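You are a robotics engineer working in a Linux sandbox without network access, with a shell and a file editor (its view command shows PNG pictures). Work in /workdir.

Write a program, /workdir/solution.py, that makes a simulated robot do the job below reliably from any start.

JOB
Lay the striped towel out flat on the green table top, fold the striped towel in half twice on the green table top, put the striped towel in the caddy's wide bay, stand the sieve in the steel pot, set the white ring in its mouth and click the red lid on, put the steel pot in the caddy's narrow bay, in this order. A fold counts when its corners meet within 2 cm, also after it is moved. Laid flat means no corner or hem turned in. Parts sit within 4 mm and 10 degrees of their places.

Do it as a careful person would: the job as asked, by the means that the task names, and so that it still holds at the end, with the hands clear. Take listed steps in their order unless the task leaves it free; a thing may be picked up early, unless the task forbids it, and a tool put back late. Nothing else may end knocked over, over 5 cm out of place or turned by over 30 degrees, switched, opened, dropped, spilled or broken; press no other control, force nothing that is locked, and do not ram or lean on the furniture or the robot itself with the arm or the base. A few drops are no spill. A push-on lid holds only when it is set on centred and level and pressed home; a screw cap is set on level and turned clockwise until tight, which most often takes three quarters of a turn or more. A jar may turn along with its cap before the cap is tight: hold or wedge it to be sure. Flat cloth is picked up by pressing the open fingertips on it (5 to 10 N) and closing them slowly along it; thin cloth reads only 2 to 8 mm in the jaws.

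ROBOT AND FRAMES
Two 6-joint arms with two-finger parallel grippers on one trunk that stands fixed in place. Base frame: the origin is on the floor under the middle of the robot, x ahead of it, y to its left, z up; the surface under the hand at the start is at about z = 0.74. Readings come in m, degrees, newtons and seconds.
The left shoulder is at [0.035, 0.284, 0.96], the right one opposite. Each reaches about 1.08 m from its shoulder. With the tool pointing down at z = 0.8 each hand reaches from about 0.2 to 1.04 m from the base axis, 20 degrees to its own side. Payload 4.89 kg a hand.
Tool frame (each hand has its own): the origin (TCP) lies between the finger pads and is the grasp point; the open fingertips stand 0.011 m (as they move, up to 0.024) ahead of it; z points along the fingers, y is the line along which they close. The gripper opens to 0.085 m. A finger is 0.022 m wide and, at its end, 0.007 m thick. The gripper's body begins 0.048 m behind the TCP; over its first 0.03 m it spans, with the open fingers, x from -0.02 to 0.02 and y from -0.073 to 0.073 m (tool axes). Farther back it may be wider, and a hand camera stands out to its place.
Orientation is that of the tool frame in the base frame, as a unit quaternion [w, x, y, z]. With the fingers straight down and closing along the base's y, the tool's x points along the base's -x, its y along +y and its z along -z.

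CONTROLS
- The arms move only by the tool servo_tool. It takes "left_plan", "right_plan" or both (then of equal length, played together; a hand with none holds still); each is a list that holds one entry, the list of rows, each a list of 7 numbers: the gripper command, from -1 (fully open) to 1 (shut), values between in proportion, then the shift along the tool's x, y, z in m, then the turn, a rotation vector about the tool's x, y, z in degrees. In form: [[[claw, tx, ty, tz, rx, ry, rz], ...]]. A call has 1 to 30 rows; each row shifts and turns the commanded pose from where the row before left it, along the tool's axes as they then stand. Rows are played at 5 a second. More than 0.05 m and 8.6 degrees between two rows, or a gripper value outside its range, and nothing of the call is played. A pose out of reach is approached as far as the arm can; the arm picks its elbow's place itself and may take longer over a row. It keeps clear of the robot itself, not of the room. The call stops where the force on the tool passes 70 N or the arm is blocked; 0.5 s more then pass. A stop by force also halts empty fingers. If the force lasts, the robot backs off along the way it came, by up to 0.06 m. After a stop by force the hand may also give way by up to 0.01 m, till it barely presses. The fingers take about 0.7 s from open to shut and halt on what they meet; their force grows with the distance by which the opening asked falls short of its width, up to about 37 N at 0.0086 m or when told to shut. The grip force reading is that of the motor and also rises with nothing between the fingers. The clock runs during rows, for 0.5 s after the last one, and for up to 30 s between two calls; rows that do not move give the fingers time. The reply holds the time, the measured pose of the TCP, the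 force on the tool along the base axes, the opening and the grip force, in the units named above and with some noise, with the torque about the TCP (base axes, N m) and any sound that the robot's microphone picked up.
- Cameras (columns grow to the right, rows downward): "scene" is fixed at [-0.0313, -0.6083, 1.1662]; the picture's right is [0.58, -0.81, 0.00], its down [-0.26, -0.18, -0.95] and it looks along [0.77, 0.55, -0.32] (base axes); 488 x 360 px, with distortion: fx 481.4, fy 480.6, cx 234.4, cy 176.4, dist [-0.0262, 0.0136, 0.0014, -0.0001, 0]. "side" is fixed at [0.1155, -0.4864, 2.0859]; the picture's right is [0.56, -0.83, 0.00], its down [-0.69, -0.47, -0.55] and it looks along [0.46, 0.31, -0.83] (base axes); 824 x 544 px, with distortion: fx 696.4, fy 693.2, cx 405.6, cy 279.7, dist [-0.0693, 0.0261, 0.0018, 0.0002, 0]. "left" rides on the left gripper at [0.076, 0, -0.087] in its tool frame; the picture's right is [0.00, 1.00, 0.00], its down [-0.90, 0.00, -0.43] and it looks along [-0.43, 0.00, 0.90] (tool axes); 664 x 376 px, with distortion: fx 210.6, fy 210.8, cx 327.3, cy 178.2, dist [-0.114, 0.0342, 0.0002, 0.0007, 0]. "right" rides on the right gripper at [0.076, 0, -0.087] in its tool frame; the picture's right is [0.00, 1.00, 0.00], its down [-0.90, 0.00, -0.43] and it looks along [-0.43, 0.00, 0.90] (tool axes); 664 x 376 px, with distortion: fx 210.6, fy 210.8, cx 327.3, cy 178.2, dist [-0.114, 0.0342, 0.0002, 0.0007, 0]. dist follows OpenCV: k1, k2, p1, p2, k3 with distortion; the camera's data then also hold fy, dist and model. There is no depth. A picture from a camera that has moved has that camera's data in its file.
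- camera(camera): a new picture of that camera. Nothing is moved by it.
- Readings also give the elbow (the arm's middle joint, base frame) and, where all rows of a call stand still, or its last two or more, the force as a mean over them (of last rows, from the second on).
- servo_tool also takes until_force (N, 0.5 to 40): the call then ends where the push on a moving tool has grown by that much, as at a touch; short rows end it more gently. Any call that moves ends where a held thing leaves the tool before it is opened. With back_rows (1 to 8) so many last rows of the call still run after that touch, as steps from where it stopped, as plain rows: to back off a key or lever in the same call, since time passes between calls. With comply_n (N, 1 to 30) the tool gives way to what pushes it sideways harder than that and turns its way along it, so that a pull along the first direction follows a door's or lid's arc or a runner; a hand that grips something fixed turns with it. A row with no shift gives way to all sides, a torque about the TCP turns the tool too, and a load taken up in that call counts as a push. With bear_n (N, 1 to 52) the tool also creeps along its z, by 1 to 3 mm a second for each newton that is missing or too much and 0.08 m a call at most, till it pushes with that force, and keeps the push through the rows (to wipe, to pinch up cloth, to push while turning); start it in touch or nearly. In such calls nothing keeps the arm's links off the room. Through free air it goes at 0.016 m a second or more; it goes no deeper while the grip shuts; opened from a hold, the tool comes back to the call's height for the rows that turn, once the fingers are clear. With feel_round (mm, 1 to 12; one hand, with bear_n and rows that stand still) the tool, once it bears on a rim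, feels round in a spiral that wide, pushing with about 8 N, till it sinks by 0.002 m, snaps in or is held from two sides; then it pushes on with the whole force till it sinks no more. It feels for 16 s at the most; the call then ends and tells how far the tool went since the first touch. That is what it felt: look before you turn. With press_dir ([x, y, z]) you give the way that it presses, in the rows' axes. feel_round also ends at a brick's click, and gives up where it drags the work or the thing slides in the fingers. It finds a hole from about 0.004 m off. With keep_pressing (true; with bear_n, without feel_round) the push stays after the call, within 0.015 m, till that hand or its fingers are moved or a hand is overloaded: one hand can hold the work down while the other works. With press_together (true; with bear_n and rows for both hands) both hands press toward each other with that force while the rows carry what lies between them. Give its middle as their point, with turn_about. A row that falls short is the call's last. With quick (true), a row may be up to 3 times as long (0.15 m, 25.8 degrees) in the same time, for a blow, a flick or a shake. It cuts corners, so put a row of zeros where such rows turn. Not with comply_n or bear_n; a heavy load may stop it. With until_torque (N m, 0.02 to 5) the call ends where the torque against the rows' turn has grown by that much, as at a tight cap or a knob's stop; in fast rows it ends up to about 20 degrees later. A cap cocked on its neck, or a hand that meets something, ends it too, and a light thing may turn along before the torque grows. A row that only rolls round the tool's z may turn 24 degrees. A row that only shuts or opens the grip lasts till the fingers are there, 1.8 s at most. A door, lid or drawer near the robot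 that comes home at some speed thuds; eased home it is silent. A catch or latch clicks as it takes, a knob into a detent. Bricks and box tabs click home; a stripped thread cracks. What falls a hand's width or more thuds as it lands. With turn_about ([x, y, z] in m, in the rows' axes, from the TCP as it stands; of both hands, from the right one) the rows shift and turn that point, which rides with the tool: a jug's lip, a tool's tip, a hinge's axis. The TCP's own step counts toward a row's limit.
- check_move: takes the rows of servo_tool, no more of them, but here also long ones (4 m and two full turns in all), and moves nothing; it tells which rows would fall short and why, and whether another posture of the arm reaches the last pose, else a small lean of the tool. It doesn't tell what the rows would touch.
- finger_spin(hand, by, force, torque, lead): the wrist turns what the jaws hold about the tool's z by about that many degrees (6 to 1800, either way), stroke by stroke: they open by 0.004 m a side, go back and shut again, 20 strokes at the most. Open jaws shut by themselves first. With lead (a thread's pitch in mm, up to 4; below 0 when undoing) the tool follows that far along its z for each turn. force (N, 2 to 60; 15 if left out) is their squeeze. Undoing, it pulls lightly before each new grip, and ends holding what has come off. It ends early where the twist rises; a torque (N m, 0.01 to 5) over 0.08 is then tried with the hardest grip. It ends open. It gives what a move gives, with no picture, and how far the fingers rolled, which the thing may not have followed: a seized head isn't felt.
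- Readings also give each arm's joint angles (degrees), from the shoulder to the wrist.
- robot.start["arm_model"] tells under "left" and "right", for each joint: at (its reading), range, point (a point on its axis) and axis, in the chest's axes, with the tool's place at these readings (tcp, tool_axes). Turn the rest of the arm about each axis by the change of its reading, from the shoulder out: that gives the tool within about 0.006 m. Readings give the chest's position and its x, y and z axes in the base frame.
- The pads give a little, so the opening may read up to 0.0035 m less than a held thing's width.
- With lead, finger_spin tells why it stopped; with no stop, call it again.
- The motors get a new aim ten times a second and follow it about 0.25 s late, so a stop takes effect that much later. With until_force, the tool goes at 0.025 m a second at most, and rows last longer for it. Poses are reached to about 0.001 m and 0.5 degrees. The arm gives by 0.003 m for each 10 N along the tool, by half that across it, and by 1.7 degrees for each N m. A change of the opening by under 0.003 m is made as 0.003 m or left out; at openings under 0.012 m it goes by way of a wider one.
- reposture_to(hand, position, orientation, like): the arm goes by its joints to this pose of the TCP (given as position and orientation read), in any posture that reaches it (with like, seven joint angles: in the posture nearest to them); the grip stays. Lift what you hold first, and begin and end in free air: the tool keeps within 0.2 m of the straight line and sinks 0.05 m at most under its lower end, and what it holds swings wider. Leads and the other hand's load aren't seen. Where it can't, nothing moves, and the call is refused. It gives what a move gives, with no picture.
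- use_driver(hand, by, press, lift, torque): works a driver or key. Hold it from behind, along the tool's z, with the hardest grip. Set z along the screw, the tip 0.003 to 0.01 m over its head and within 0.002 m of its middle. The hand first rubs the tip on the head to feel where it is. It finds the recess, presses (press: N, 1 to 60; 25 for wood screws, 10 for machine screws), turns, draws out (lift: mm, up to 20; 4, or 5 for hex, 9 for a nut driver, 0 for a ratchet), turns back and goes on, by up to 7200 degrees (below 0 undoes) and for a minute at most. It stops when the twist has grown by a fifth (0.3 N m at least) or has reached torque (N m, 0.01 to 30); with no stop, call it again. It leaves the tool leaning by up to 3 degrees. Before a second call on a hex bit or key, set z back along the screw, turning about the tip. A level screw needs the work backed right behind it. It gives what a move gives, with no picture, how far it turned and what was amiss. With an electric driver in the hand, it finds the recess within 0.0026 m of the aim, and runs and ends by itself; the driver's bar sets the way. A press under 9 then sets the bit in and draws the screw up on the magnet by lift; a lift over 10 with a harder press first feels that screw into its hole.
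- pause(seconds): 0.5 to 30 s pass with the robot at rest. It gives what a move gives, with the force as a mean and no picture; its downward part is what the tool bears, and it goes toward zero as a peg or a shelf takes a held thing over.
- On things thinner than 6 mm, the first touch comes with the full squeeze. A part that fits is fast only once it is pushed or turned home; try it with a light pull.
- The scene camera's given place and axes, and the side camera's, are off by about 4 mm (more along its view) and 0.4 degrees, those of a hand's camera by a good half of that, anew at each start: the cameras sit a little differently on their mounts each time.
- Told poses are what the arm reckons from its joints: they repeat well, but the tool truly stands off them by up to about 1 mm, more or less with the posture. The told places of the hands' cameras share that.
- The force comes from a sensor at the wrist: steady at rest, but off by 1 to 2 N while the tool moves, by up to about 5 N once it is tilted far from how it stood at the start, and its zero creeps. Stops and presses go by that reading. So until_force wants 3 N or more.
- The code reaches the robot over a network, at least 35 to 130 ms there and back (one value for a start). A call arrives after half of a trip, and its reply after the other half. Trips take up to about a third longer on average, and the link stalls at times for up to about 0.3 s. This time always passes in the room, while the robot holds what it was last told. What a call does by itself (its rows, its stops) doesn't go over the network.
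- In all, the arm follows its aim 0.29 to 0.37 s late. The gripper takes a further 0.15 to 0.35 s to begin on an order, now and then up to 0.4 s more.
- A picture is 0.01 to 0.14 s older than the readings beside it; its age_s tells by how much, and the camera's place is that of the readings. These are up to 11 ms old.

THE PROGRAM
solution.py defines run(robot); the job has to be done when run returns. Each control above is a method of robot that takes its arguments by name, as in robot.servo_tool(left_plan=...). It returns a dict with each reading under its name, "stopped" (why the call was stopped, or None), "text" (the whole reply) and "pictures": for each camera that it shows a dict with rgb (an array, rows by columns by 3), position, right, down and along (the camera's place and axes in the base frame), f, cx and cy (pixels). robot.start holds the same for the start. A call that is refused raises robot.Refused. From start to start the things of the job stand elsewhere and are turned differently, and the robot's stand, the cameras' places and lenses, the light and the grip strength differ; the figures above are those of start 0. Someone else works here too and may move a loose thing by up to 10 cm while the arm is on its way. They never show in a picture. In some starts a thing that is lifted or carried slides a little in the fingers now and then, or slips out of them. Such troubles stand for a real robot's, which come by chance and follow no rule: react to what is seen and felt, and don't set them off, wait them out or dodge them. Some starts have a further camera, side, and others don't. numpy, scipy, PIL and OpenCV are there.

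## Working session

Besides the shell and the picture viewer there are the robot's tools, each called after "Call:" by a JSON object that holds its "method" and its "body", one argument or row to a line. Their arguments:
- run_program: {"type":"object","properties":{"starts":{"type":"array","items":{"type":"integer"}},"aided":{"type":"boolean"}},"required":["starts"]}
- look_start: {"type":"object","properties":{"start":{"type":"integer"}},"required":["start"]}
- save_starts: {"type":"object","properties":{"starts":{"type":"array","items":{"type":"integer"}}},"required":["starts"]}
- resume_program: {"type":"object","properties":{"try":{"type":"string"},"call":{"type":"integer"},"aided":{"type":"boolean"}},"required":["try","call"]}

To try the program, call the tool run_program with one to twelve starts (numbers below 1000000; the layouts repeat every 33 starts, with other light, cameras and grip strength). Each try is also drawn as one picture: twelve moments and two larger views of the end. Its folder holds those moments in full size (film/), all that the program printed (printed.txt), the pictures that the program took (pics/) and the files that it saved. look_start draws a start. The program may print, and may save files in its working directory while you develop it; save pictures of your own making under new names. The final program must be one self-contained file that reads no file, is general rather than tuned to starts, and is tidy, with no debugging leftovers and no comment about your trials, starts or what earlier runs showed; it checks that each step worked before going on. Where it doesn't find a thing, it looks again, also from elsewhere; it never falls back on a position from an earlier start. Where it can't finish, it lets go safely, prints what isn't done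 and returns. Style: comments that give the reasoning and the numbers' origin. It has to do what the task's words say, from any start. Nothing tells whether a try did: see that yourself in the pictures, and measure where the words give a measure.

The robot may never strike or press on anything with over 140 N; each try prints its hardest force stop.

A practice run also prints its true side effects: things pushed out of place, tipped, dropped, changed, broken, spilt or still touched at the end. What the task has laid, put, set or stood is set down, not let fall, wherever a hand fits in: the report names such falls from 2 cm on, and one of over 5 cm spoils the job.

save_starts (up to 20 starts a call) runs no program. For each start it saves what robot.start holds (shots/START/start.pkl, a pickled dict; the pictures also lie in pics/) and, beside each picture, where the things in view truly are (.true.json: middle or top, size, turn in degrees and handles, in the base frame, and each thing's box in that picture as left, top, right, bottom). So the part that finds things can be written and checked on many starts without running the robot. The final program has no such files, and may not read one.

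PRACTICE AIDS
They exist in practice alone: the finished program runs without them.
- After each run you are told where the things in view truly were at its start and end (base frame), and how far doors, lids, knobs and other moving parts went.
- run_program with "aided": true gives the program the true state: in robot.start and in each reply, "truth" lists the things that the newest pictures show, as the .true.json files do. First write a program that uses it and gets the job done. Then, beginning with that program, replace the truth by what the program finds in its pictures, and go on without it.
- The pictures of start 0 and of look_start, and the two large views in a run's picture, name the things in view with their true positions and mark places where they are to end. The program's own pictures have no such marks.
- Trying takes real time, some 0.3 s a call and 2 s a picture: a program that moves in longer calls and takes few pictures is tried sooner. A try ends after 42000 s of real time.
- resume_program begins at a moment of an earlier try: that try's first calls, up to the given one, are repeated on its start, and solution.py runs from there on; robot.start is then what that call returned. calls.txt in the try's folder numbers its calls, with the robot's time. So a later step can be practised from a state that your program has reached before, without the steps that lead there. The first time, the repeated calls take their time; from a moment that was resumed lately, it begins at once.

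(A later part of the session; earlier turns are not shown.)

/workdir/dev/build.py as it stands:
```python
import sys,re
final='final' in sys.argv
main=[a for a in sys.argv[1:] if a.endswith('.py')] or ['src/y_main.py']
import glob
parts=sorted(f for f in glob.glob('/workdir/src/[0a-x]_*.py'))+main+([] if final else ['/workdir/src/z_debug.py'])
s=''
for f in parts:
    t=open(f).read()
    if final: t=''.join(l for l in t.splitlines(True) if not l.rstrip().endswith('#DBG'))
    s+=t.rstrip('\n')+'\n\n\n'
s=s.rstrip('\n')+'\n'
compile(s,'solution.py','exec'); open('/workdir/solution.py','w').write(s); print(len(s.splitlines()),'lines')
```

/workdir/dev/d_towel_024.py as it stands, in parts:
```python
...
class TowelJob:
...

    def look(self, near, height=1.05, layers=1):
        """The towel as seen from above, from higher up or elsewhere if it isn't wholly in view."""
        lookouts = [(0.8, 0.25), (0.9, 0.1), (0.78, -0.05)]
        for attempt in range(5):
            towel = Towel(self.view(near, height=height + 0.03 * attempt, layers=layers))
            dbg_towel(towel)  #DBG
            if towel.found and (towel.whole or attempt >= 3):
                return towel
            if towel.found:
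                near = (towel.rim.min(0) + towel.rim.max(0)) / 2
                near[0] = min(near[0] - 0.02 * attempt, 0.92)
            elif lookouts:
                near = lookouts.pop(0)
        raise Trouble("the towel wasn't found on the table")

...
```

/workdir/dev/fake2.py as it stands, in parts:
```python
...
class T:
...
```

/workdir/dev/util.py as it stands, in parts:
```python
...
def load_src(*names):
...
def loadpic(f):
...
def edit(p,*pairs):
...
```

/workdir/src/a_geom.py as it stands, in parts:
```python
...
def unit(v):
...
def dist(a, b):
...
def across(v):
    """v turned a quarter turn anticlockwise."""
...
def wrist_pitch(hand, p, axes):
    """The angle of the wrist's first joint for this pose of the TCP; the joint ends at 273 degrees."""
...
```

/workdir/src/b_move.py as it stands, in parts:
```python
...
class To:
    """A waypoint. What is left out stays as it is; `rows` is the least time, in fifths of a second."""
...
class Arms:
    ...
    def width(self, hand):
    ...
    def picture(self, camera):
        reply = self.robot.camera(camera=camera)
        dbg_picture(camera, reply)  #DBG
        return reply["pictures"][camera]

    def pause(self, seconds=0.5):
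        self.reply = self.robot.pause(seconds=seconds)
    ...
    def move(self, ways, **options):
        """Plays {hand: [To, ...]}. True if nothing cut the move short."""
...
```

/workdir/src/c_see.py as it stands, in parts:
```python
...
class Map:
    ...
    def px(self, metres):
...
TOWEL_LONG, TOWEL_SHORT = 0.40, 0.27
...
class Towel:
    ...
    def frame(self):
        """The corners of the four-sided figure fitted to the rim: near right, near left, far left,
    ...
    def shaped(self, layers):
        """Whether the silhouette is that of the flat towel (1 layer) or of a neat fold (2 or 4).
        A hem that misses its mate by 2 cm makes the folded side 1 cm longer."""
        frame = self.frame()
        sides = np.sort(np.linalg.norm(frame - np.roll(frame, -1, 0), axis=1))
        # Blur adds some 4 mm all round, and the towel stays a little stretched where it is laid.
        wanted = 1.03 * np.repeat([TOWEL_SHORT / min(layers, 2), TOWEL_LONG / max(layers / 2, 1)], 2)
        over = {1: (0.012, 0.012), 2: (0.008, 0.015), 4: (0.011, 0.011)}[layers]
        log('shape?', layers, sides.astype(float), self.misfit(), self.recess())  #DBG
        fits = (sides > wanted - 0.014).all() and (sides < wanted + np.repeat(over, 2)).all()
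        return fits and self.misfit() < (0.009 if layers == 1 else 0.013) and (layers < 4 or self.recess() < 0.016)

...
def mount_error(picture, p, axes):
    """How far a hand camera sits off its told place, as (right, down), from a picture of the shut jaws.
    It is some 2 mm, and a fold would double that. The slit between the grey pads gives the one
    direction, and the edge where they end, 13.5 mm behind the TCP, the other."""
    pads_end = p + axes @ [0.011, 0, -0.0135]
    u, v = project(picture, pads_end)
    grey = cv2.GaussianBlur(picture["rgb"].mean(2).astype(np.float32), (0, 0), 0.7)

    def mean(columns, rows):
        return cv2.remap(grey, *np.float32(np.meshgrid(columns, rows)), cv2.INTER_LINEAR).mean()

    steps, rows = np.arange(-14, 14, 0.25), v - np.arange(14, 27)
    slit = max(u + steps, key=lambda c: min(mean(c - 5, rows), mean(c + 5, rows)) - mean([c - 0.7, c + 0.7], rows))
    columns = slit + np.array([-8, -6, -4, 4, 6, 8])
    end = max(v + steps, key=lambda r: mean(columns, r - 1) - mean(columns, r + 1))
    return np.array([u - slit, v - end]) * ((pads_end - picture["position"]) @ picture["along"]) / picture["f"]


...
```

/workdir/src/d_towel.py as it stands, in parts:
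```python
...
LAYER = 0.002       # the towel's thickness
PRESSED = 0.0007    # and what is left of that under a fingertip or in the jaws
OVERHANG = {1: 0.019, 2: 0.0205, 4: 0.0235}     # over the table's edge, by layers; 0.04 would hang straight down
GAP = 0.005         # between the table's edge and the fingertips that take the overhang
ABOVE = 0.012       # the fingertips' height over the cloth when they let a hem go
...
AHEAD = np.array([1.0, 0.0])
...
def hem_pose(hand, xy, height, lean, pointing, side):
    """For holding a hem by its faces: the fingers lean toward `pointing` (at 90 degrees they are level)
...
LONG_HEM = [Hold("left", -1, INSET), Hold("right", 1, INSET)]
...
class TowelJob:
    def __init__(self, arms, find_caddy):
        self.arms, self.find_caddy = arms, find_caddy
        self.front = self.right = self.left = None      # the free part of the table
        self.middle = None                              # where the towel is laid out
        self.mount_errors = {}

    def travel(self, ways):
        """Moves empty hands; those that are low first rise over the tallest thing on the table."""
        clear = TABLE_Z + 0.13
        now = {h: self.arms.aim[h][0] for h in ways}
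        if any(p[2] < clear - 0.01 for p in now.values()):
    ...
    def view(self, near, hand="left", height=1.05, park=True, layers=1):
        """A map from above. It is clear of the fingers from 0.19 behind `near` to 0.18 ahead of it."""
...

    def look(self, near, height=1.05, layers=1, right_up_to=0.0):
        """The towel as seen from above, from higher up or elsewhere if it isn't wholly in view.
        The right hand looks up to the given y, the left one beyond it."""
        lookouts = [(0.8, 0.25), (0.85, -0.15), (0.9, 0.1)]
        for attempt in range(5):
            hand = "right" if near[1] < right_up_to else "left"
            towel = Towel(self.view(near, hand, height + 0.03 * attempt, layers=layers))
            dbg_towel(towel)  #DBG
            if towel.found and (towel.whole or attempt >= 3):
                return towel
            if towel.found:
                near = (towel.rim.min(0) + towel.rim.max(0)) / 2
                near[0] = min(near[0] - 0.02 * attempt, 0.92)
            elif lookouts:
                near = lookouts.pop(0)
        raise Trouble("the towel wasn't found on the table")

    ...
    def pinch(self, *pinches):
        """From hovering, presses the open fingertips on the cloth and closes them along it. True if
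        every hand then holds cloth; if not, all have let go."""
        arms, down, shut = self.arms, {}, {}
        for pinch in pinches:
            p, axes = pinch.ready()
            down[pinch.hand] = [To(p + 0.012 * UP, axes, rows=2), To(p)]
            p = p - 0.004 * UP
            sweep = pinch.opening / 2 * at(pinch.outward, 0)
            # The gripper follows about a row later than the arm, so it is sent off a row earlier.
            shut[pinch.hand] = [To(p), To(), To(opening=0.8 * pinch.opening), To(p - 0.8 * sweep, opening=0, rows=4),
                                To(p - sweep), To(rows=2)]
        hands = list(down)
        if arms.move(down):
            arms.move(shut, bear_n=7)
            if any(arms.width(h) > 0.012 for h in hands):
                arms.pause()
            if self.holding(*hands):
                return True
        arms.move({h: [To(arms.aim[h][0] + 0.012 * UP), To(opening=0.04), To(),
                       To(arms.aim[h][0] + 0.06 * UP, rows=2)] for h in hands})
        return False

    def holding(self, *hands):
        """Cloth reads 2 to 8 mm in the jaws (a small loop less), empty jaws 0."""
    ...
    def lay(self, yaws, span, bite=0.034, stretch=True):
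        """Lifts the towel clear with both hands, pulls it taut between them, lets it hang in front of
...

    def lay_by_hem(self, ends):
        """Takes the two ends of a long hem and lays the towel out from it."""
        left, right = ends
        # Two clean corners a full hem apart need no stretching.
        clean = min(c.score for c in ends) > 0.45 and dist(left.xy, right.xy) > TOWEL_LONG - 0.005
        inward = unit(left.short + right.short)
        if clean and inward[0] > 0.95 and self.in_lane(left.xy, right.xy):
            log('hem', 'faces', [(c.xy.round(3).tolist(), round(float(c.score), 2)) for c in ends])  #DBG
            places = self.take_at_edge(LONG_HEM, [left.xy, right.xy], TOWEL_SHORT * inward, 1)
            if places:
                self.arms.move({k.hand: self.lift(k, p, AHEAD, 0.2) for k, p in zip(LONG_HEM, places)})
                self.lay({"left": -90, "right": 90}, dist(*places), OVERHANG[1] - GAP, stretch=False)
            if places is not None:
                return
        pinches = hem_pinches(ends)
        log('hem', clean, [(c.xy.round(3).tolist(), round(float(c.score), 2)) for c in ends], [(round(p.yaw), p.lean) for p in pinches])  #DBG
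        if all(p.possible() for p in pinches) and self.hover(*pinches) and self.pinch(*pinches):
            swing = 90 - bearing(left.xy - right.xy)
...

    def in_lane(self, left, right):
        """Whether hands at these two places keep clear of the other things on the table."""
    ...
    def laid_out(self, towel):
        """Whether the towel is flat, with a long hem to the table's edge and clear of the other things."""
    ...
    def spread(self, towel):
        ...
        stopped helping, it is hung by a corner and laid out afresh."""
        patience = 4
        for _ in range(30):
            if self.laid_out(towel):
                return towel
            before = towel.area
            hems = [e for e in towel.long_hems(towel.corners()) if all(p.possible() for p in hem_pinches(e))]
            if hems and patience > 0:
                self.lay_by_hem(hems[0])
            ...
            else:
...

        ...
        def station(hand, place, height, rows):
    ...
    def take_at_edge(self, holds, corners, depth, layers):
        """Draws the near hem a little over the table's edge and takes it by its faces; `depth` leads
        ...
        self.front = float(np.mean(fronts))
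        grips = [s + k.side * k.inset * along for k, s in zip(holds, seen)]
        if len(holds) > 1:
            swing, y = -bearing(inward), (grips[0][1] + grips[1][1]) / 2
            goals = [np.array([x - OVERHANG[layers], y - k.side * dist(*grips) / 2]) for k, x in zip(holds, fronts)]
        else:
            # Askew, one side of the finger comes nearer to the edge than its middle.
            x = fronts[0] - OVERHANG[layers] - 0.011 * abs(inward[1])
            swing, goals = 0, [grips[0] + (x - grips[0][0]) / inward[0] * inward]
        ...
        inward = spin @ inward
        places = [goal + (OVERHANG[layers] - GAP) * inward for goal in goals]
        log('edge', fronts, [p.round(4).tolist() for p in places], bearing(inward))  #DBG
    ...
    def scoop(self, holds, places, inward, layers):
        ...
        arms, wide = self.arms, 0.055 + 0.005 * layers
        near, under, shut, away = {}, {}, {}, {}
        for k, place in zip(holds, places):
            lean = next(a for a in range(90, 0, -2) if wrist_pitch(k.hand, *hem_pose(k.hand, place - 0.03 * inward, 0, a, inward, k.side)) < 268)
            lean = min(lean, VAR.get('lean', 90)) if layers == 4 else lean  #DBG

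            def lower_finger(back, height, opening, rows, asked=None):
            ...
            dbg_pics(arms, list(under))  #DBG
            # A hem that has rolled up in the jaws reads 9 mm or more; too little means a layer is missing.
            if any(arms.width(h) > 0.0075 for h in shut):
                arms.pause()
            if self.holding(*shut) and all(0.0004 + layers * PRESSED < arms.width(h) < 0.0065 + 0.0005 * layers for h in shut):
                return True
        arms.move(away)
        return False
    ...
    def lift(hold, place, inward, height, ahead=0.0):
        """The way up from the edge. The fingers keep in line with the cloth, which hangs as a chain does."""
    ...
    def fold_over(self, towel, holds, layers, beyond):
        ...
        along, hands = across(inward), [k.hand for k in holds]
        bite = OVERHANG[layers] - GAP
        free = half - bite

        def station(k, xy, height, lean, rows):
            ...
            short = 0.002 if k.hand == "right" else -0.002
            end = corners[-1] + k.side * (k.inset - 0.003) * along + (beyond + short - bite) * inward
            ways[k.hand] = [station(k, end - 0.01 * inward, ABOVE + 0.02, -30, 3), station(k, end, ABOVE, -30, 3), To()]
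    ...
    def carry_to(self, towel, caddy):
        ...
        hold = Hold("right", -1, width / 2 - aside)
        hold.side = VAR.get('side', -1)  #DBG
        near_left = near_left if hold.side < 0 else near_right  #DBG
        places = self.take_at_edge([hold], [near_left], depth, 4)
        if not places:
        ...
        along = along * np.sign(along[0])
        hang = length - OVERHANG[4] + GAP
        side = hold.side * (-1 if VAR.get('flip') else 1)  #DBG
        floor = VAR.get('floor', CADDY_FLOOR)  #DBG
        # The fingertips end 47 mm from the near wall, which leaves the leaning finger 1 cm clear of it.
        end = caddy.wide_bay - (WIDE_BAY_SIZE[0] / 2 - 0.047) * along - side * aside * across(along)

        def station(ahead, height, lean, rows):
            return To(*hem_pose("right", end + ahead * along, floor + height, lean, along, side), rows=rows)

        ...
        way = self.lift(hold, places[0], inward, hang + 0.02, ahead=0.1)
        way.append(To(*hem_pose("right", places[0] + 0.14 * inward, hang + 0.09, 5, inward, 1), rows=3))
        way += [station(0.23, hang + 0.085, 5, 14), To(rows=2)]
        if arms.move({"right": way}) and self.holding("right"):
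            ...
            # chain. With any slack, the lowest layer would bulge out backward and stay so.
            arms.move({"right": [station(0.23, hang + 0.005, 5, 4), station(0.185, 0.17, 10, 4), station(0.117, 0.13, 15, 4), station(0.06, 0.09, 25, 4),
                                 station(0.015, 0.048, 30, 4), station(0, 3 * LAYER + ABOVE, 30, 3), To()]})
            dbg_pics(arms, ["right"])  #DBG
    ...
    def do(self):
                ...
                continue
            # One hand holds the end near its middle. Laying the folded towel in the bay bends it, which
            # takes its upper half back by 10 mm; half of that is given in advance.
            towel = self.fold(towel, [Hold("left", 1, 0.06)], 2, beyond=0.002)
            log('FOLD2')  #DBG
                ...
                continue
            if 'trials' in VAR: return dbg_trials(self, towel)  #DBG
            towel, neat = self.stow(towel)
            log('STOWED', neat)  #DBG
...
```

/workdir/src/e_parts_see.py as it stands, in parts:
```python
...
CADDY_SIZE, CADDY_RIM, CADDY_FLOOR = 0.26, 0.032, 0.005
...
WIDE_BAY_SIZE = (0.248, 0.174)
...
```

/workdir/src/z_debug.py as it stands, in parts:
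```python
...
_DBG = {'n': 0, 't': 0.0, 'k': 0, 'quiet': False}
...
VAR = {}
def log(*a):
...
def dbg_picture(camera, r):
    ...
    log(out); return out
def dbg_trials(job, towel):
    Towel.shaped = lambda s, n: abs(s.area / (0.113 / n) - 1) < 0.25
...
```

View /workdir/dev/m.png

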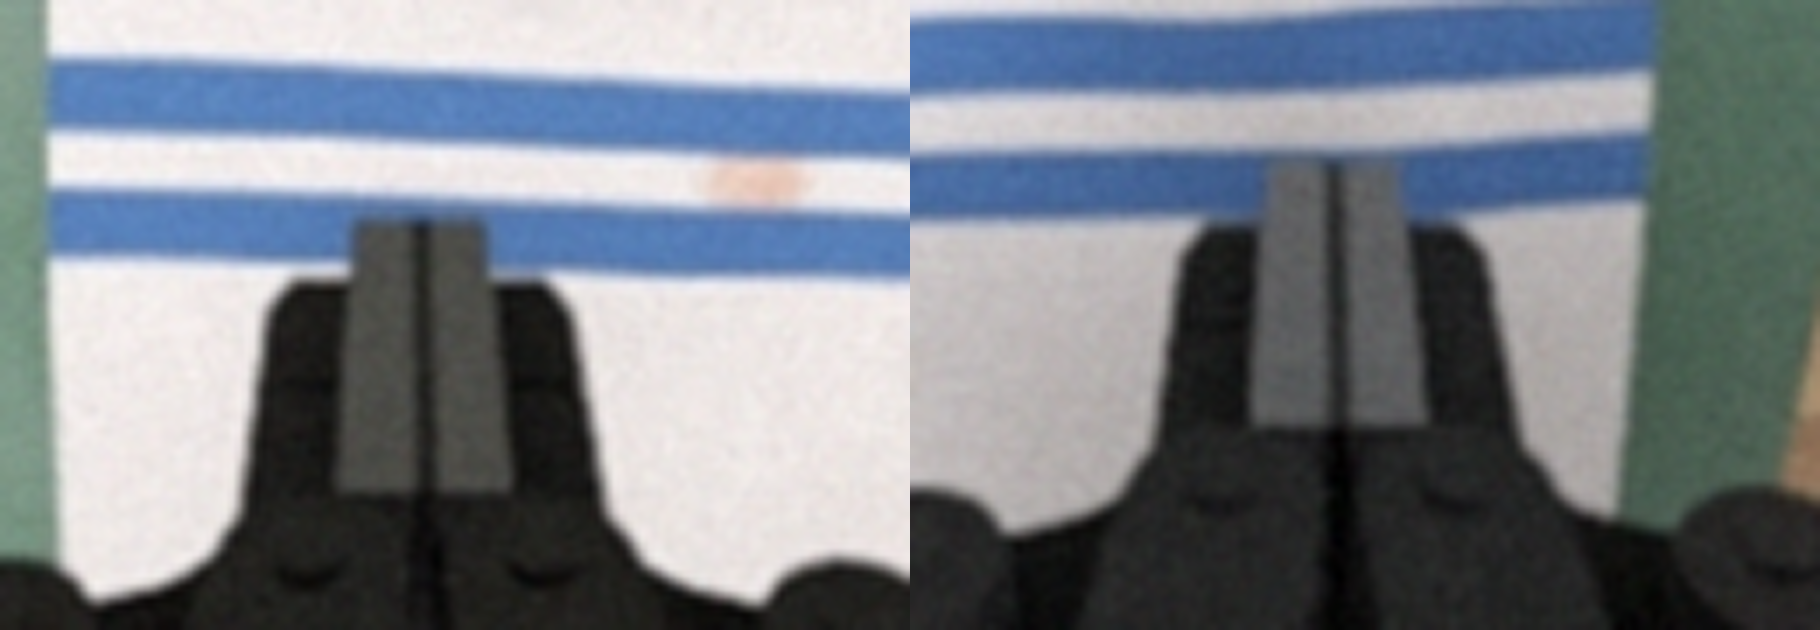

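```bash
cd /workdir; cat dev/calib.py | head -60
```

```text
import sys,glob,re,os,cv2,numpy as np
sys.path.insert(0,'dev'); from util import *
exec(open('src/a_geom.py').read())
ims=[]; res=[]
for run in ('021','023'):
  for d in sorted(glob.glob(f'runs/{run}_start*'),key=lambda d:int(d.split('start')[-1])):
    pics=sorted(glob.glob(f'{d}/pics/*.png'),key=lambda f:int(os.path.basename(f).split('_')[0])); pics=[p for p in pics if not os.path.basename(p).startswith('000')]
    k=0
    for l in open(f'{d}/log.txt'):
        if re.match(r'\[\d+\] cam (\w+)',l): k+=1
        if l.startswith('edge'):
            fr=[float(x) for x in re.findall(r'float64\(([\d.]+)\)',l)]
            if len(fr)<2: continue
            e=0.605 if fr[0]<0.63 else 0.655
            for f,x,sg in zip(pics[k-2:k],fr,(1,-1)):
                p=loadpic(f); g=p['rgb'].astype(float).mean(2)
                prof=g[218:238,int(p['cx'])-9:int(p['cx'])+11].mean(0); i=prof[3:-3].argmin()+3
                w=np.maximum(0,min(prof[i-3],prof[i+3])-prof[i-2:i+3]); col=int(p['cx'])-9+i+w@np.arange(-2,3)/w.sum()
                off=(col-p['cx'])/p['f']*0.133
                res.append((sg,off*1000,(x-e)*1000)); print(d[5:],os.path.basename(f),p['cx'],p['cy'],round(col,2),'off mm %.1f'%(off*1000*sg),'edge err %.1f'%((x-e)*1000),p['rgb'].shape)
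                if run=='023': ims.append(cv2.resize(p['rgb'][195:275,290:370,::-1],None,fx=2.4,fy=2.4,interpolation=cv2.INTER_CUBIC))
            break
r=np.array(res)
for sg in (1,-1):
    a=r[r[:,0]==sg]; print(sg,np.polyfit(a[:,1]*sg,a[:,2],1),np.std(a[:,2]),np.std(a[:,2]-np.polyval(np.polyfit(a[:,1],a[:,2],1),a[:,1])))
cv2.imwrite('dev/m.png',tile(ims,8))
```

```bash
cd /workdir; python3 - <<'E'
import sys; sys.path.insert(0,'dev')
from util import *
edit('src/c_see.py',("min(mean(c - 5, rows), mean(c + 5, rows)) - mean([c - 0.7, c + 0.7], rows))","min(mean(c - 3, rows), mean(c + 3, rows)) - mean(c, rows))"))
E
cat > dev/calib2.py <<'E'
import sys,glob,re,os,cv2,numpy as np
sys.path.insert(0,'dev'); from util import *
g=load_src('a_geom.py','b_move.py','c_see.py','z_debug.py'); g['log']=lambda *a:None
def pose(p):
    y=p['right']; z=0.9026*p['along']-0.4305*p['down']; x=np.cross(y,z); A=np.array([x,y,z]).T
    return p['position']-A@[0.076,0,-0.087],A
def score(p):
    P,A=pose(p); u,v=g['project'](p,P+A@[0.011,0,-0.0135])
    grey=cv2.GaussianBlur(p['rgb'].mean(2).astype(np.float32),(0,0),0.7)
    mean=lambda c,r:cv2.remap(grey,*np.float32(np.meshgrid(c,r)),cv2.INTER_LINEAR).mean()
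    st=np.arange(-14,14,0.25); rows=v-np.arange(14,27)
    s=np.array([min(mean(c-3,rows),mean(c+3,rows))-mean(c,rows) for c in u+st]); i=s.argmax()
    return round(float(s[i]),1), round(float(s[np.abs(st-st[i])>3].max()),1)
for run in sys.argv[1].split(','):
  for d in sorted(glob.glob(f'runs/{run}_start*'),key=lambda d:int(d.split('start')[-1])):
    pics=sorted(glob.glob(f'{d}/pics/*.png'),key=lambda f:int(os.path.basename(f).split('_')[0])); pics=[p for p in pics if not os.path.basename(p).startswith('000')]
    k=0; prev=None
    for l in open(f'{d}/log.txt'):
        if re.match(r'\[\d+\] cam (\w+)',l): k+=1
        if l.startswith('edge'):
            out=[]
            for f in pics[k-2:k]:
                p=loadpic(f); out+=[np.round(1000*g['mount_error'](p,*pose(p)),1).tolist(),score(p)]
            print(d[5:],*out); break
E
python3 dev/calib2.py 023,024,025,026
```

```text
023_start1 [-0.8, 0.6] (26.8, 3.2) [-0.7, -0.9] (30.5, 3.2)
023_start3 [0.6, 1.3] (42.8, 2.1) [1.6, -0.9] (35.7, 4.5)
023_start4 [-0.4, 1.9] (36.7, 3.7) [1.5, 1.0] (51.6, 2.9)
023_start6 [1.9, 1.8] (40.8, 3.7) [0.9, 1.3] (53.7, 2.9)
023_start8 [-2.6, -0.4] (35.2, 3.7) [1.5, 0.1] (47.9, 2.4)
023_start9 [-1.6, 2.2] (35.1, 2.7) [1.0, 2.2] (44.2, 3.2)
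023_start11 [0.1, 0.1] (37.1, 3.3) [1.5, 0.0] (36.8, 1.9)
023_start12 [-0.3, 0.4] (33.6, 3.3) [0.6, 0.0] (49.0, 5.0)
023_start16 [0.2, 0.9] (28.4, 0.3) [-1.2, 1.5] (49.9, 4.4)
023_start18 [0.7, 2.7] (36.8, 4.1) [2.1, 1.5] (50.0, 2.8)
023_start22 [2.2, 2.2] (34.7, 2.5) [1.0, 0.0] (53.6, 1.9)
023_start26 [-0.7, 2.2] (35.6, 4.0) [1.0, 1.5] (59.6, 3.5)
024_start1 [-0.9, 0.6] (25.2, 2.9) [-0.7, -0.9] (32.4, 3.8)
024_start3 [0.6, 1.3] (39.5, 2.2) [1.5, -0.9] (34.2, 3.5)
024_start4 [-0.4, 1.9] (36.9, 3.4) [1.9, 1.0] (51.8, 2.9)
024_start6 [1.5, 1.8] (46.3, 2.7) [0.6, 1.3] (58.1, 3.4)
024_start8 [-2.6, -0.4] (32.7, 3.6) [1.7, 0.1] (38.8, 2.9)
024_start9 [-1.6, 2.2] (37.2, 3.3) [1.0, 2.2] (37.9, 3.4)
024_start11 [-0.2, 0.0] (32.1, 3.5) [1.5, 0.0] (41.3, 1.7)
024_start12 [-0.1, 0.4] (35.4, 3.4) [0.6, 0.0] (53.7, 3.9)
024_start16 [0.1, 0.9] (30.1, 1.0) [-1.3, 1.5] (46.2, 4.4)
024_start18 [0.7, 2.7] (37.3, 4.3) [1.9, 1.8] (55.0, 3.4)
024_start26 [-0.3, 2.2] (36.4, 3.9) [1.0, 1.5] (51.4, 3.2)
025_start198 [1.0, 0.9] (40.0, 2.5) [0.3, 0.9] (40.9, 2.5)
025_start200 [-0.9, -0.8] (35.5, 3.4) [0.6, 2.2] (57.7, 2.8)
025_start203 [0.6, 0.0] (42.1, 2.2) [2.5, 1.9] (44.2, 4.2)
025_start205 [1.0, -1.2] (43.9, 5.7) [2.7, -1.3] (56.0, 2.3)
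025_start208 [1.0, 4.5] (42.7, 2.7) [0.6, -2.7] (30.9, 2.9)
025_start211 [-0.3, -0.4] (44.6, 2.7) [-1.2, -0.4] (45.6, 3.7)
025_start212 [-0.2, 1.3] (35.9, 3.9) [-1.2, 1.8] (34.9, 3.6)
025_start213 [2.4, 0.9] (42.1, 3.7) [0.2, 1.3] (47.7, 1.8)
025_start215 [-2.0, 0.9] (30.9, 3.4) [0.1, -1.8] (47.0, 1.8)
025_start217 [-1.2, -1.3] (41.0, 3.8) [0.9, -0.3] (46.0, 2.1)
025_start218 [3.1, 0.4] (30.4, 2.8) [1.5, -1.2] (39.4, 4.4)
025_start219 [0.2, -1.8] (29.7, 3.1) [-1.3, 0.1] (35.7, 4.0)
026_start232 [-1.2, -0.9] (30.7, 4.2) [-1.6, 3.6] (38.2, 3.9)
026_start233 [-0.3, 2.8] (32.5, 4.5) [-0.8, 0.9] (48.0, 3.3)
026_start245 [-0.9, 0.9] (39.2, 4.6) [1.1, 1.8] (43.0, 3.6)
026_start250 [0.1, 2.7] (42.4, 3.5) [1.9, 0.1] (56.1, 2.4)
026_start254 [-0.3, 2.2] (32.5, 3.0) [-0.3, -1.2] (40.4, 5.6)
026_start255 [-1.5, 2.2] (28.3, 3.2) [0.0, 1.8] (50.5, 2.9)
026_start256 [3.2, 2.2] (38.2, 4.1) [-0.8, 0.9] (55.9, 4.7)
026_start258 [0.1, -0.4] (35.4, 2.6) [-0.2, -1.3] (42.1, 4.2)
026_start259 [0.1, 1.8] (39.7, 2.2) [-0.7, 1.5] (52.5, 3.7)
026_start260 [-1.1, 1.3] (34.4, 3.6) [0.2, 1.0] (46.5, 2.8)
026_start261 [-2.4, 0.4] (36.6, 5.1) [1.5, -0.3] (49.2, 4.0)
026_start263 [1.9, 1.3] (38.7, 1.6) [-0.4, 0.0] (51.4, 6.1)
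```

```bash
cd /workdir; python3 - <<'E'
import sys; sys.path.insert(0,'dev')
from util import *
edit('src/b_move.py',('''        dbg_picture(camera, reply)  #DBG
        return reply["pictures"][camera]''','''        dbg_picture(camera, reply)  #DBG
        if _DBG['n'] < 3: log('camera keys', list(reply))  #DBG
        self.reply = {**self.reply, **reply}
        return reply["pictures"][camera]'''))
edit('src/d_towel.py',
('''        self.mount_errors = {}

    def travel''','''        self.mount_errors = {}
        self.pinched = True         # whether the towel was last held by a pinch
        self.further = 0.0          # how much further than usual a hem is drawn over the edge
        self.bite = None            # how deep the hem that was taken there lies in the jaws

    def travel'''),
('''    def look(self, near, height=1.05, layers=1, right_up_to=0.0):
        """The towel as seen from above, from higher up or elsewhere if it isn't wholly in view.
        The right hand looks up to the given y, the left one beyond it."""''','''    def look(self, near, height=1.05, layers=1):
        """The towel as seen from above, from higher up or elsewhere if it isn't wholly in view."""'''),
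('hand = "right" if near[1] < right_up_to else "left"','hand = "right" if near[1] < 0 else "left"'),
('''        hands = list(down)
        if arms.move(down):''','''        hands, self.pinched = list(down), True
        if arms.move(down):'''),
('''    def lay_by_hem(self, ends):
        """Takes the two ends of a long hem and lays the towel out from it."""
        left, right = ends
        # Two clean corners a full hem apart need no stretching.
        clean = min(c.score for c in ends) > 0.45 and dist(left.xy, right.xy) > TOWEL_LONG - 0.005
        inward = unit(left.short + right.short)
        if clean and inward[0] > 0.95 and self.in_lane(left.xy, right.xy):
            log('hem', 'faces', [(c.xy.round(3).tolist(), round(float(c.score), 2)) for c in ends])  #DBG
            places = self.take_at_edge(LONG_HEM, [left.xy, right.xy], TOWEL_SHORT * inward, 1)
            if places:
                self.arms.move({k.hand: self.lift(k, p, AHEAD, 0.2) for k, p in zip(LONG_HEM, places)})
                self.lay({"left": -90, "right": 90}, dist(*places), OVERHANG[1] - GAP, stretch=False)
            if places is not None:
                return
        pinches''','''    def lay_by_faces(self, left, right, inward):
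        """Takes the near hem by its faces and lays the towel out from it. False if it wasn't touched."""
        log('hem', 'faces', left, right)  #DBG
        places = self.take_at_edge(LONG_HEM, [left, right], TOWEL_SHORT * inward, 1)
        if places:
            self.pinched = False
            self.arms.move({k.hand: self.lift(k, p, AHEAD, 0.2) for k, p in zip(LONG_HEM, places)})
            self.lay({"left": -90, "right": 90}, dist(*places), self.bite, stretch=False)
        return places is not None

    def lay_by_hem(self, ends):
        """Takes the two ends of a long hem and lays the towel out from it."""
        left, right = ends
        # Two clean corners a full hem apart need no stretching.
        clean = min(c.score for c in ends) > 0.45 and dist(left.xy, right.xy) > TOWEL_LONG - 0.005
        inward = unit(left.short + right.short)
        if clean and inward[0] > 0.95 and self.in_lane(left.xy, right.xy) and self.lay_by_faces(left.xy, right.xy, inward):
            return
        pinches'''),
('''        patience = 4
        for _ in range(30):
            if self.laid_out(towel):
                return towel
            before''','''        patience, smoothings = 4, 3
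        for _ in range(30):
            if self.laid_out(towel):
                if not (self.pinched and smoothings):
                    return towel
                # Pinched corners stay standing up by 1 to 2 cm. Laid over, they are drawn flat.
                near_right, near_left, far_left, far_right = towel.frame()
                self.lay_by_faces(near_left, near_right, unit(far_left + far_right - near_left - near_right))
                towel, smoothings = self.look(self.middle), smoothings - 1
                continue
            before'''),
('''        grips = [s + k.side * k.inset * along for k, s in zip(holds, seen)]
''','''        grips = [s + k.side * k.inset * along for k, s in zip(holds, seen)]
        overhang = OVERHANG[layers] + self.further
        self.bite = overhang - GAP
'''),
('goals = [np.array([x - OVERHANG[layers], y','goals = [np.array([x - overhang, y'),
('x = fronts[0] - OVERHANG[layers] - 0.011','x = fronts[0] - overhang - 0.011'),
('places = [goal + (OVERHANG[layers] - GAP) * inward for goal in goals]','places = [goal + self.bite * inward for goal in goals]'),
('''            lean = next(a for a in range(90, 0, -2) if wrist_pitch(k.hand, *hem_pose(k.hand, place - 0.03 * inward, 0, a, inward, k.side)) < 268)
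            lean = min(lean, VAR.get('lean', 90)) if layers == 4 else lean  #DBG
''','''            lean = next(a for a in range(flattest, 0, -2) if wrist_pitch(k.hand, *hem_pose(k.hand, place - 0.03 * inward, 0, a, inward, k.side)) < 268)
'''),
('''        near, under, shut, away = {}, {}, {}, {}
''','''        # Four layers that are gripped level and then bent up slide 8 mm on each other; gripped with
        # their ends bent up by 30 degrees, they come down again as they were.
        flattest = 60 if layers == 4 else 90
        near, under, shut, away = {}, {}, {}, {}
'''),
('''            # A hem that has rolled up in the jaws reads 9 mm or more; too little means a layer is missing.
            if any(arms.width(h) > 0.0075 for h in shut):
                arms.pause()
            if self.holding(*shut) and all(0.0004 + layers * PRESSED < arms.width(h) < 0.0065 + 0.0005 * layers for h in shut):
                return True
''','''            if any(arms.width(h) > 0.0065 for h in shut):
                arms.pause()
            # A hem that drooped too far has rolled up in the jaws and reads 9 mm or more. Too little
            # means that a layer was too short to be caught.
            rolled = max(map(arms.width, shut)) > 0.0065 + 0.0005 * layers
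            if not rolled and min(map(arms.width, shut)) > LEAST_GRIP[layers]:
                self.further = 0.0
                return True
            self.further = np.clip(self.further + (-0.003 if rolled else 0.003), -0.005, 0.006)
'''),
('''GAP = 0.005 ''','''LEAST_GRIP = {1: 0.001, 2: 0.0021, 4: 0.0033}   # a little under what the jaws read on that many layers
GAP = 0.005 '''),
('''        bite = OVERHANG[layers] - GAP
        free = half - bite
''','''        free = half - self.bite
'''),
('(beyond + short - bite) * inward','(beyond + short - self.bite) * inward'),
('''        hold.side = VAR.get('side', -1)  #DBG
        near_left = near_left if hold.side < 0 else near_right  #DBG
''',''),
('''        hang = length - OVERHANG[4] + GAP
        side = hold.side * (-1 if VAR.get('flip') else 1)  #DBG
        floor = VAR.get('floor', CADDY_FLOOR)  #DBG
        # The fingertips end 47 mm from the near wall, which leaves the leaning finger 1 cm clear of it.
        end = caddy.wide_bay - (WIDE_BAY_SIZE[0] / 2 - 0.047) * along - side * aside * across(along)
''','''        hang = length - self.bite
        # The fingertips end 57 mm from the near wall, leaning by 22 degrees at most. That leaves the
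        # crease 1 cm short of the far wall, and the finger's links clear of a pot in front of the caddy.
        end = caddy.wide_bay - (WIDE_BAY_SIZE[0] / 2 - 0.057) * along + aside * across(along)
'''),
('floor + height, lean, along, side), rows=rows)','CADDY_FLOOR + height, lean, along, hold.side), rows=rows)'),
('hang + 0.09, 5, inward, 1), rows=3))','hang + 0.09, 5, inward, hold.side), rows=3))'),
('''        way += [station(0.23, hang + 0.085, 5, 14), To(rows=2)]''','''        way += [station(0.22, hang + 0.085, 5, 14), To(rows=2)]'''),
('''[station(0.23, hang + 0.005, 5, 4), station(0.185, 0.17, 10, 4), station(0.117, 0.13, 15, 4), station(0.06, 0.09, 25, 4),
                                 station(0.015, 0.048, 30, 4), station(0, 3 * LAYER + ABOVE, 30, 3), To()]''',
 '''[station(0.22, hang + 0.005, 5, 4), station(0.18, 0.17, 10, 4), station(0.117, 0.13, 15, 4), station(0.06, 0.09, 22, 4),
                                 station(0.015, 0.048, 22, 4), station(0, 3 * LAYER + ABOVE, 22, 3), To()]'''),
('''            # One hand holds the end near its middle. Laying the folded towel in the bay bends it, which
            # takes its upper half back by 10 mm; half of that is given in advance.
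''','''            # One hand holds the end near its middle. Laying the folded towel in the bay takes its upper
            # half back by 3 mm; most of that is given in advance.
'''),
("            if 'trials' in VAR: return dbg_trials(self, towel)  #DBG\n",''),
)
edit('src/c_see.py',('4: (0.011, 0.011)}[layers]','4: (0.011, 0.0095)}[layers]'))
s=open('src/z_debug.py').read(); open('dev/dbg_trials_026.py','w').write(s[s.index('def dbg_trials'):]); open('src/z_debug.py','w').write(s[:s.index('def dbg_trials')])
E
grep -n "hang + 0.09" -B3 -A3 src/d_towel.py; cat dev/fake2.py
```

```text
666-
667-        # The crease is carried 9 cm high, over the tallest of the parts.
668-        way = self.lift(hold, places[0], inward, hang + 0.02, ahead=0.1)
669:        way.append(To(*hem_pose("right", places[0] + 0.14 * inward, hang + 0.09, 5, inward, hold.side), rows=3))
670-        way += [station(0.22, hang + 0.085, 5, 14), To(rows=2)]
671-        if arms.move({"right": way}) and self.holding("right"):
672-            dbg_pics(arms, ["right"])  #DBG
# dry run with a made-up towel: checks reach, wrist, arm-to-arm clearance
import sys; sys.path.insert(0,'dev')
import kin; import fake; from fake import *
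g={}; exec(compile(open('/workdir/solution.py').read(),'/workdir/solution.py','exec'),g); fake.g=g
dx,dy=float(sys.argv[1]),float(sys.argv[2])
def caps(h,p,A):
    w=p-0.242*A[:,2]; al=g['at'](g['heading'](g['arm_heading'](h,w)),0); ax=g['at'](g['across'](al[:2]),0); inw=ax*(-1 if h=='left' else 1)
    w1=w-0.1*g['unit'](np.cross(A[:,2],ax)); B=g['ARM_BASE'][h]; f=w1-0.127*inw; v=f-B; r,z=v@al,v[2]; L=min(np.hypot(r,z),0.8169)
    a=np.arctan2(z,r)+np.arccos((0.425**2+L*L-0.392**2)/(2*0.425*L)); E=B+0.425*(np.cos(a)*al+np.sin(a)*g['UP'])
    flex=180-np.degrees(np.arccos((0.425**2+0.392**2-L*L)/(2*0.425*0.392)))
    if flex>155: print('ELBOW',h,p,flex)
    return {'upper':(B+0.138*inw,E+0.138*inw,0.06),'elbow':(E,E+0.15*inw,0.06),'fore':(E,f,0.045),'w1':(f,w1,0.045),'w2':(w1,w,0.045),'hand':(w,p-0.06*A[:,2],0.045),
      'link':(p+A@(0,.06,-.07),p+A@(0,-.06,-.07),0.02),'cam':(p+A@(0.076,0.02,-.1),p+A@(0.076,-0.02,-.1),0.025)}
def clearance(st):
    a,b=caps('left',*st['left']),caps('right',*st['right']); t=np.linspace(0,1,12)[:,None]
    return min((np.linalg.norm((x[0]+t*(x[1]-x[0]))[:,None]-(y[0]+t*(y[1]-y[0])),axis=-1).min()-x[2]-y[2],k,l) for k,x in a.items() for l,y in b.items())
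old=g['Arms'].rows
def rows(s,ways,quick):
    st=dict(s.aim); out=old(s,ways,quick); worst=(9,)
    for i in range(len(next(iter(out.values())))):
        for h in out:
            r=out[h][i]; p,A=st[h]; st[h]=p+A@r[1:4],A@Rotation.from_rotvec(r[4:],degrees=True).as_matrix()
        worst=min(worst,clearance(st))
        for h in out:
            j=kin.joints(h,*st[h])
            if j is None or j[3]>270.5 or j[1]>108 or j[2]>160 or not 15<j[4]<165: print('JOINT',s.reply['time_s'],h,st[h][0],j)
    if worst[0]<0.07: print('CLOSE',s.reply['time_s'],round(worst[0],3),worst[1:],{h:st[h][0] for h in st})
    return out
g['Arms'].rows=rows
class T:
    found=True; whole=True
    def __init__(s,x0,x1,y0,y1,n,end=1):
        s.f=np.array([[x0,y0],[x0,y1],[x1,y1],[x1,y0]])+[dx,dy]; s.n=n; s.end=end; s.centre=s.f.mean(0); s.rim=s.f; s.area=.1
        s.mask=np.zeros((9,9),bool); s.mask[2:7,2:7]=1
        class V: xy=s.centre+np.zeros((9,9,2))
        s.view=V
    def frame(s): return s.f
    def shaped(s,n): return n==s.n
    def open_end(s): return np.array([s.end,0.1])
    def corners(s): return []
    def tips(s): return []
Y=0.17-dy
one=[T(.635,.77,-.035,.375,2),T(.616,1.028,Y-.068,Y+.068,2),T(.635,.84,Y-.068,Y+.068,4),T(.635,.84,Y-.068,Y+.068,4,-1)]
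one[-1].open_end=lambda:np.array([-1,0.])
seq=one+[T(.635,.91,-.035,.375,1)]+one
J=g['TowelJob']
def survey(s):
    s.front,s.right,s.left=0.604+dx,-0.1+dy,0.47+dy; s.middle=np.array([0.774+dx,0.165+dy]); return T(.635,.91,-.035,.375,1)
def look(s,near,height=1.05,layers=1,right_up_to=0): s.view(near,'right' if near[1]<right_up_to else 'left',height); return seq.pop(0)
J.survey,J.look=survey,look
g['Towel']=lambda v:T(.8,1.01,-.28,-.14,4); g['dbg_towel']=lambda t:0; g['Map']=lambda *a:0
g['corner_near']=lambda pic,guess,*a: guess+0.002; g['edge_near']=lambda p,f,y:f
class C:
    narrow_side=np.array([0,-1.]); wide_bay=np.array([0.905+dx,-0.213+dy]); picture=0; centre=wide_bay-[0,.037]; found=whole=True
    def __init__(s,p): pass
    def holds(s,p): return True
g['Caddy']=C; g['variant']=lambda:{'redo':1}
g['PotJob'].assemble=g['PotJob'].stow=lambda s:0
g['PotJob'].find_caddy=lambda s:(s.look_down(C.centre-[.1,0],1.12,0,0.085),C(0))[1]
g['PRESSED']=0.0006
os.makedirs('/tmp/fake',exist_ok=True); os.chdir('/tmp/fake'); open('log.txt','w')
g['run'](Fake(5,['/workdir/runs/020_start4/pics/000_left.png']))
```

```bash
cd /workdir; python3 - <<'E'
import sys; sys.path.insert(0,'dev')
from util import *
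edit('dev/fake2.py',("seq=one+[T(.635,.91,-.035,.375,1)]+one","seq=[T(.635,.91,-.035,.375,1)]+one+[T(.635,.91,-.035,.375,1)]*2+one"),("g['PRESSED']=0.0006","g['LEAST_GRIP']={1:0,2:0,4:0}"),("'right' if near[1]<right_up_to else 'left'","'left'"))
E
python3 dev/build.py; for a in "0 0" "0 0.1" "0.05 0"; do echo == $a; python3 dev/fake2.py $a 2>&1 | tail -8 | cut -c1-200; done; grep -v '^\[' /tmp/fake/log.txt | head -40
```

```text
1865 lines
== 0 0
The job is done.
== 0 0.1
The job is done.
== 0.05 0
CLOSE 55.0 0.065 ('w1', 'hand') {'left': array([1.034 , 0.2366, 0.7638]), 'right': array([0.721 , 0.1482, 0.7612])}
CLOSE 59.3 0.065 ('w1', 'hand') {'left': array([1.0346, 0.2367, 0.824 ]), 'right': array([0.721 , 0.1482, 0.8211])}
CLOSE 60.4 0.065 ('w1', 'hand') {'left': array([0.8478, 0.1974, 1.129 ]), 'right': array([ 0.62, -0.25,  1.02])}
CLOSE 202.4 0.065 ('w1', 'hand') {'left': array([1.034 , 0.2366, 0.7638]), 'right': array([0.721 , 0.1482, 0.7612])}
CLOSE 206.7 0.065 ('w1', 'hand') {'left': array([1.0346, 0.2367, 0.824 ]), 'right': array([0.721 , 0.1482, 0.8211])}
CLOSE 207.8 0.065 ('w1', 'hand') {'left': array([0.8478, 0.1974, 1.129 ]), 'right': array([ 0.62, -0.25,  1.02])}
The job is done.
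hem faces [0.685, 0.375] [0.685, -0.035]
camera keys ['stopped', 'text', 'time_s', 'left_position', 'left_orientation', 'left_ft_force', 'left_torque', 'left_gripper_width', 'left_gripper_force', 'left_joint angles', 'left_elbow', 'right_position', 'right_orientation', 'right_ft_force', 'right_torque', 'right_gripper_width', 'right_gripper_force', 'right_joint angles', 'right_elbow', 'chest position', 'chest axes', 'pictures', 'arm_model']
mount left [-0.004, -0.0147]
mount right [0.0187, -0.006]
edge [0.654, 0.654] [[0.649, 0.359], [0.649, -0.015]] 0.0
   lean left 66
   lean right 90
FLAT
edge [0.654, 0.654] [[0.649, 0.359], [0.649, -0.015]] 0.0
   lean left 66
   lean right 90
release left [0.8075, 0.364] -30.0
release right [0.8115, -0.016] -13.0
FOLD1
TURNED
edge [0.654] [[0.649, 0.164]] 0.0
   lean left 80
release left [0.8765, 0.163] -11.0
FOLD2
TURNED2 174.2894
edge [0.654] [[0.649, 0.184]] 0.0
   lean right 60
STOWED True
fetch [0.955, -0.21] -0.0036
hem faces [0.685, 0.375] [0.685, -0.035]
edge [0.654, 0.654] [[0.649, 0.359], [0.649, -0.015]] 0.0
   lean left 66
   lean right 90
FLAT
edge [0.654, 0.654] [[0.649, 0.359], [0.649, -0.015]] 0.0
   lean left 66
   lean right 90
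release left [0.8075, 0.364] -30.0
release right [0.8115, -0.016] -13.0
FOLD1
TURNED
edge [0.654] [[0.649, 0.164]] 0.0
   lean left 80
release left [0.8765, 0.163] -11.0
FOLD2
```

```bash
cd /workdir; python3 dev/story.py 024 22 | cut -c1-300;  python3 dev/story.py 023 22 | cut -c1-300; python3 dev/story.py 025 | cut -c1-300; tail -3 runs/024_start22/printed.txt
```

```text
22 H BLOCK H BLOCK p p slip H BLOCK p BLOCK p BLOCK TROUBLE the towel doesn't lie flat@215
22 H BLOCK p BLOCK f e 
     FLAT[51]@100 e F1[75][15, 17] T FOLD2[91](418) e FOLD2[109](14) e STOWED[132](18)True
198 H p BLOCK f e 
     FLAT[46]@100 e F1[70][12, 28] T e FOLD2[96](20) TURNED2[104](18) e STOWED[125](12)True BLOCK BLOCK BLOCK BLOCK DONE@329
200 H p BLOCK 
     FLAT[28]@64 e F1[52][11, 4] T e FOLD2[80](21) TURNED2[88](21) e STOWED[109](24)False BLOCK FETCH H BLOCK H BLOCK p BLOCK f e 
     FLAT[185]@357 e F1[209][11, 6] T e FOLD2[235](5) TURNED2[243](6) e STOWED[264](18)False BLOCK FETCH H BLOCK H BLOCK p BLOCK H BLOCK f e 
     FLAT[356]@688 e F1[380][5, 6] T e FOLD2[408](9) TURNED2[416](9) e TROUBLE dev time limit@800
203 H p 
     FLAT[26]@66 e F1[50][8, 7] T e FOLD2[76](30) H BLOCK f e 
     FLAT[110]@203 e F1[134][5, 9] T e FOLD2[158](11) TURNED2[166](12) e STOWED[187](29)True BLOCK BLOCK BLOCK BLOCK BLOCK BLOCK DONE@440
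205 H REACH H BLOCK p f e 
     FLAT[57]@118 e F1[81][5, 4] T e FOLD2[105](17) TURNED2[113](16) e STOWED[136](18)True BLOCK BLOCK BLOCK BLOCK DONE@361
208 H H p BLOCK f e 
     FLAT[56]@120 e F1[80][12, 6] T e FOLD2[104](20) TURNED2[112](19) e STOWED[133](16)True BLOCK BLOCK BLOCK BLOCK DONE@368
211 (redo) H H p BLOCK 
     FLAT[38]@84 e F1[62][9, 6] T e FOLD2[88](17) TURNED2[96](18) e STOWED[117](25)False BLOCK FETCH H BLOCK p 
     FLAT[154]@300 e F1[178][5, 12] T e FOLD2[204](19) TURNED2[212](18) e STOWED[233](17)True BLOCK BLOCK BLOCK BLOCK DONE@529
212 H p p p 
     FLAT[46]@108 e F1[70][13, 12] T e FOLD2[98](23) H p BLOCK 
     FLAT[123]@240 e F1[147][2, 19] T e FOLD2[173](20) H p BLOCK f e 
     FLAT[217]@402 e F1[241][28, 9] T e FOLD2[267](49) TURNED2[275](51) e STOWED[296](52)True BLOCK BLOCK BLOCK BLOCK DONE@651
213 H p BLOCK f e 
     FLAT[46]@98 e F1[70][17, 9] T e FOLD2[96](20) TURNED2[104](18) e e e STOWED[165](17)False H BLOCK p p BLOCK f e 
     FLAT[219]@418 e F1[243][12, 5] T e FOLD2[267](17) H H H H BLOCK p BLOCK p p BLOCK H f e 
     FLAT[372]@736 e F1[396][6, 5] T e TROUBLE dev time limit@802
215 H p BLOCK f e 
     FLAT[48]@98 e F1[72][8, 11] T e FOLD2[98](12) TURNED2[106](12) e STOWED[127](18)False BLOCK FETCH H BLOCK p BLOCK p BLOCK f e 
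     FLAT[195]@379 e F1[219][30, 62] H p p BLOCK f e p H p 
     FLAT[295]@581 e F1[319][21, 21] T e FOLD2[345](22) TURNED2[353](22) e STOWED[374](31)False BLOCK FETCH H p slip p TROUBLE dev time limit@802
217 (redo) H BLOCK p BLOCK p BLOCK H p 
     FLAT[65]@160 e F1[89][7, 8] T e FOLD2[117](9) TURNED2[125](8) TURNED2[131](12) TURNED2[137](12) e STOWED[158](66)True BLOCK FETCH H BLOCK f e f e 
     FLAT[225]@448 e F1[249][9, 4] T e FOLD2[277](13) TURNED2[285](11) TURNED2[291](12) TURNED2[297](12) REACH e REACH REACH REACH REACH STOWED[314](14)False H H BLOCK H p BLOCK p BLOCK p BLOCK H BLOCK TROUBLE dev time limit@802
218 (redo) H p BLOCK 
     FLAT[27]@66 e F1[51][3, 5] T e FOLD2[75](17) TURNED2[83](16) e STOWED[104](9)True BLOCK FETCH H BLOCK p slip H slip H H BLOCK p p BLOCK f e H H p BLOCK p BLOCK f e f e 
     FLAT[316]@703 e F1[340][4, 4] T e FOLD2[364](16) TURNED2[372](15) TROUBLE dev time limit@802
219 H BLOCK p BLOCK p f e 
     FLAT[58]@119 e F1[82][12, 9] T e FOLD2[106](16) TURNED2[114](15) e STOWED[137](18)False BLOCK FETCH H BLOCK p BLOCK 
     FLAT[172]@327 e F1[196][10, 6] T e FOLD2[220](12) TURNED2[228](9) e STOWED[249](13)True BLOCK BLOCK BLOCK BLOCK BLOCK DONE@567
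```

```bash
cd /workdir; echo '[{"limit":800}]' > /tmp/var.json; echo 0 > /tmp/ctr; python3 dev/build.py; cp src/d_towel.py dev/d_towel_027.py
```

```text
1865 lines
```

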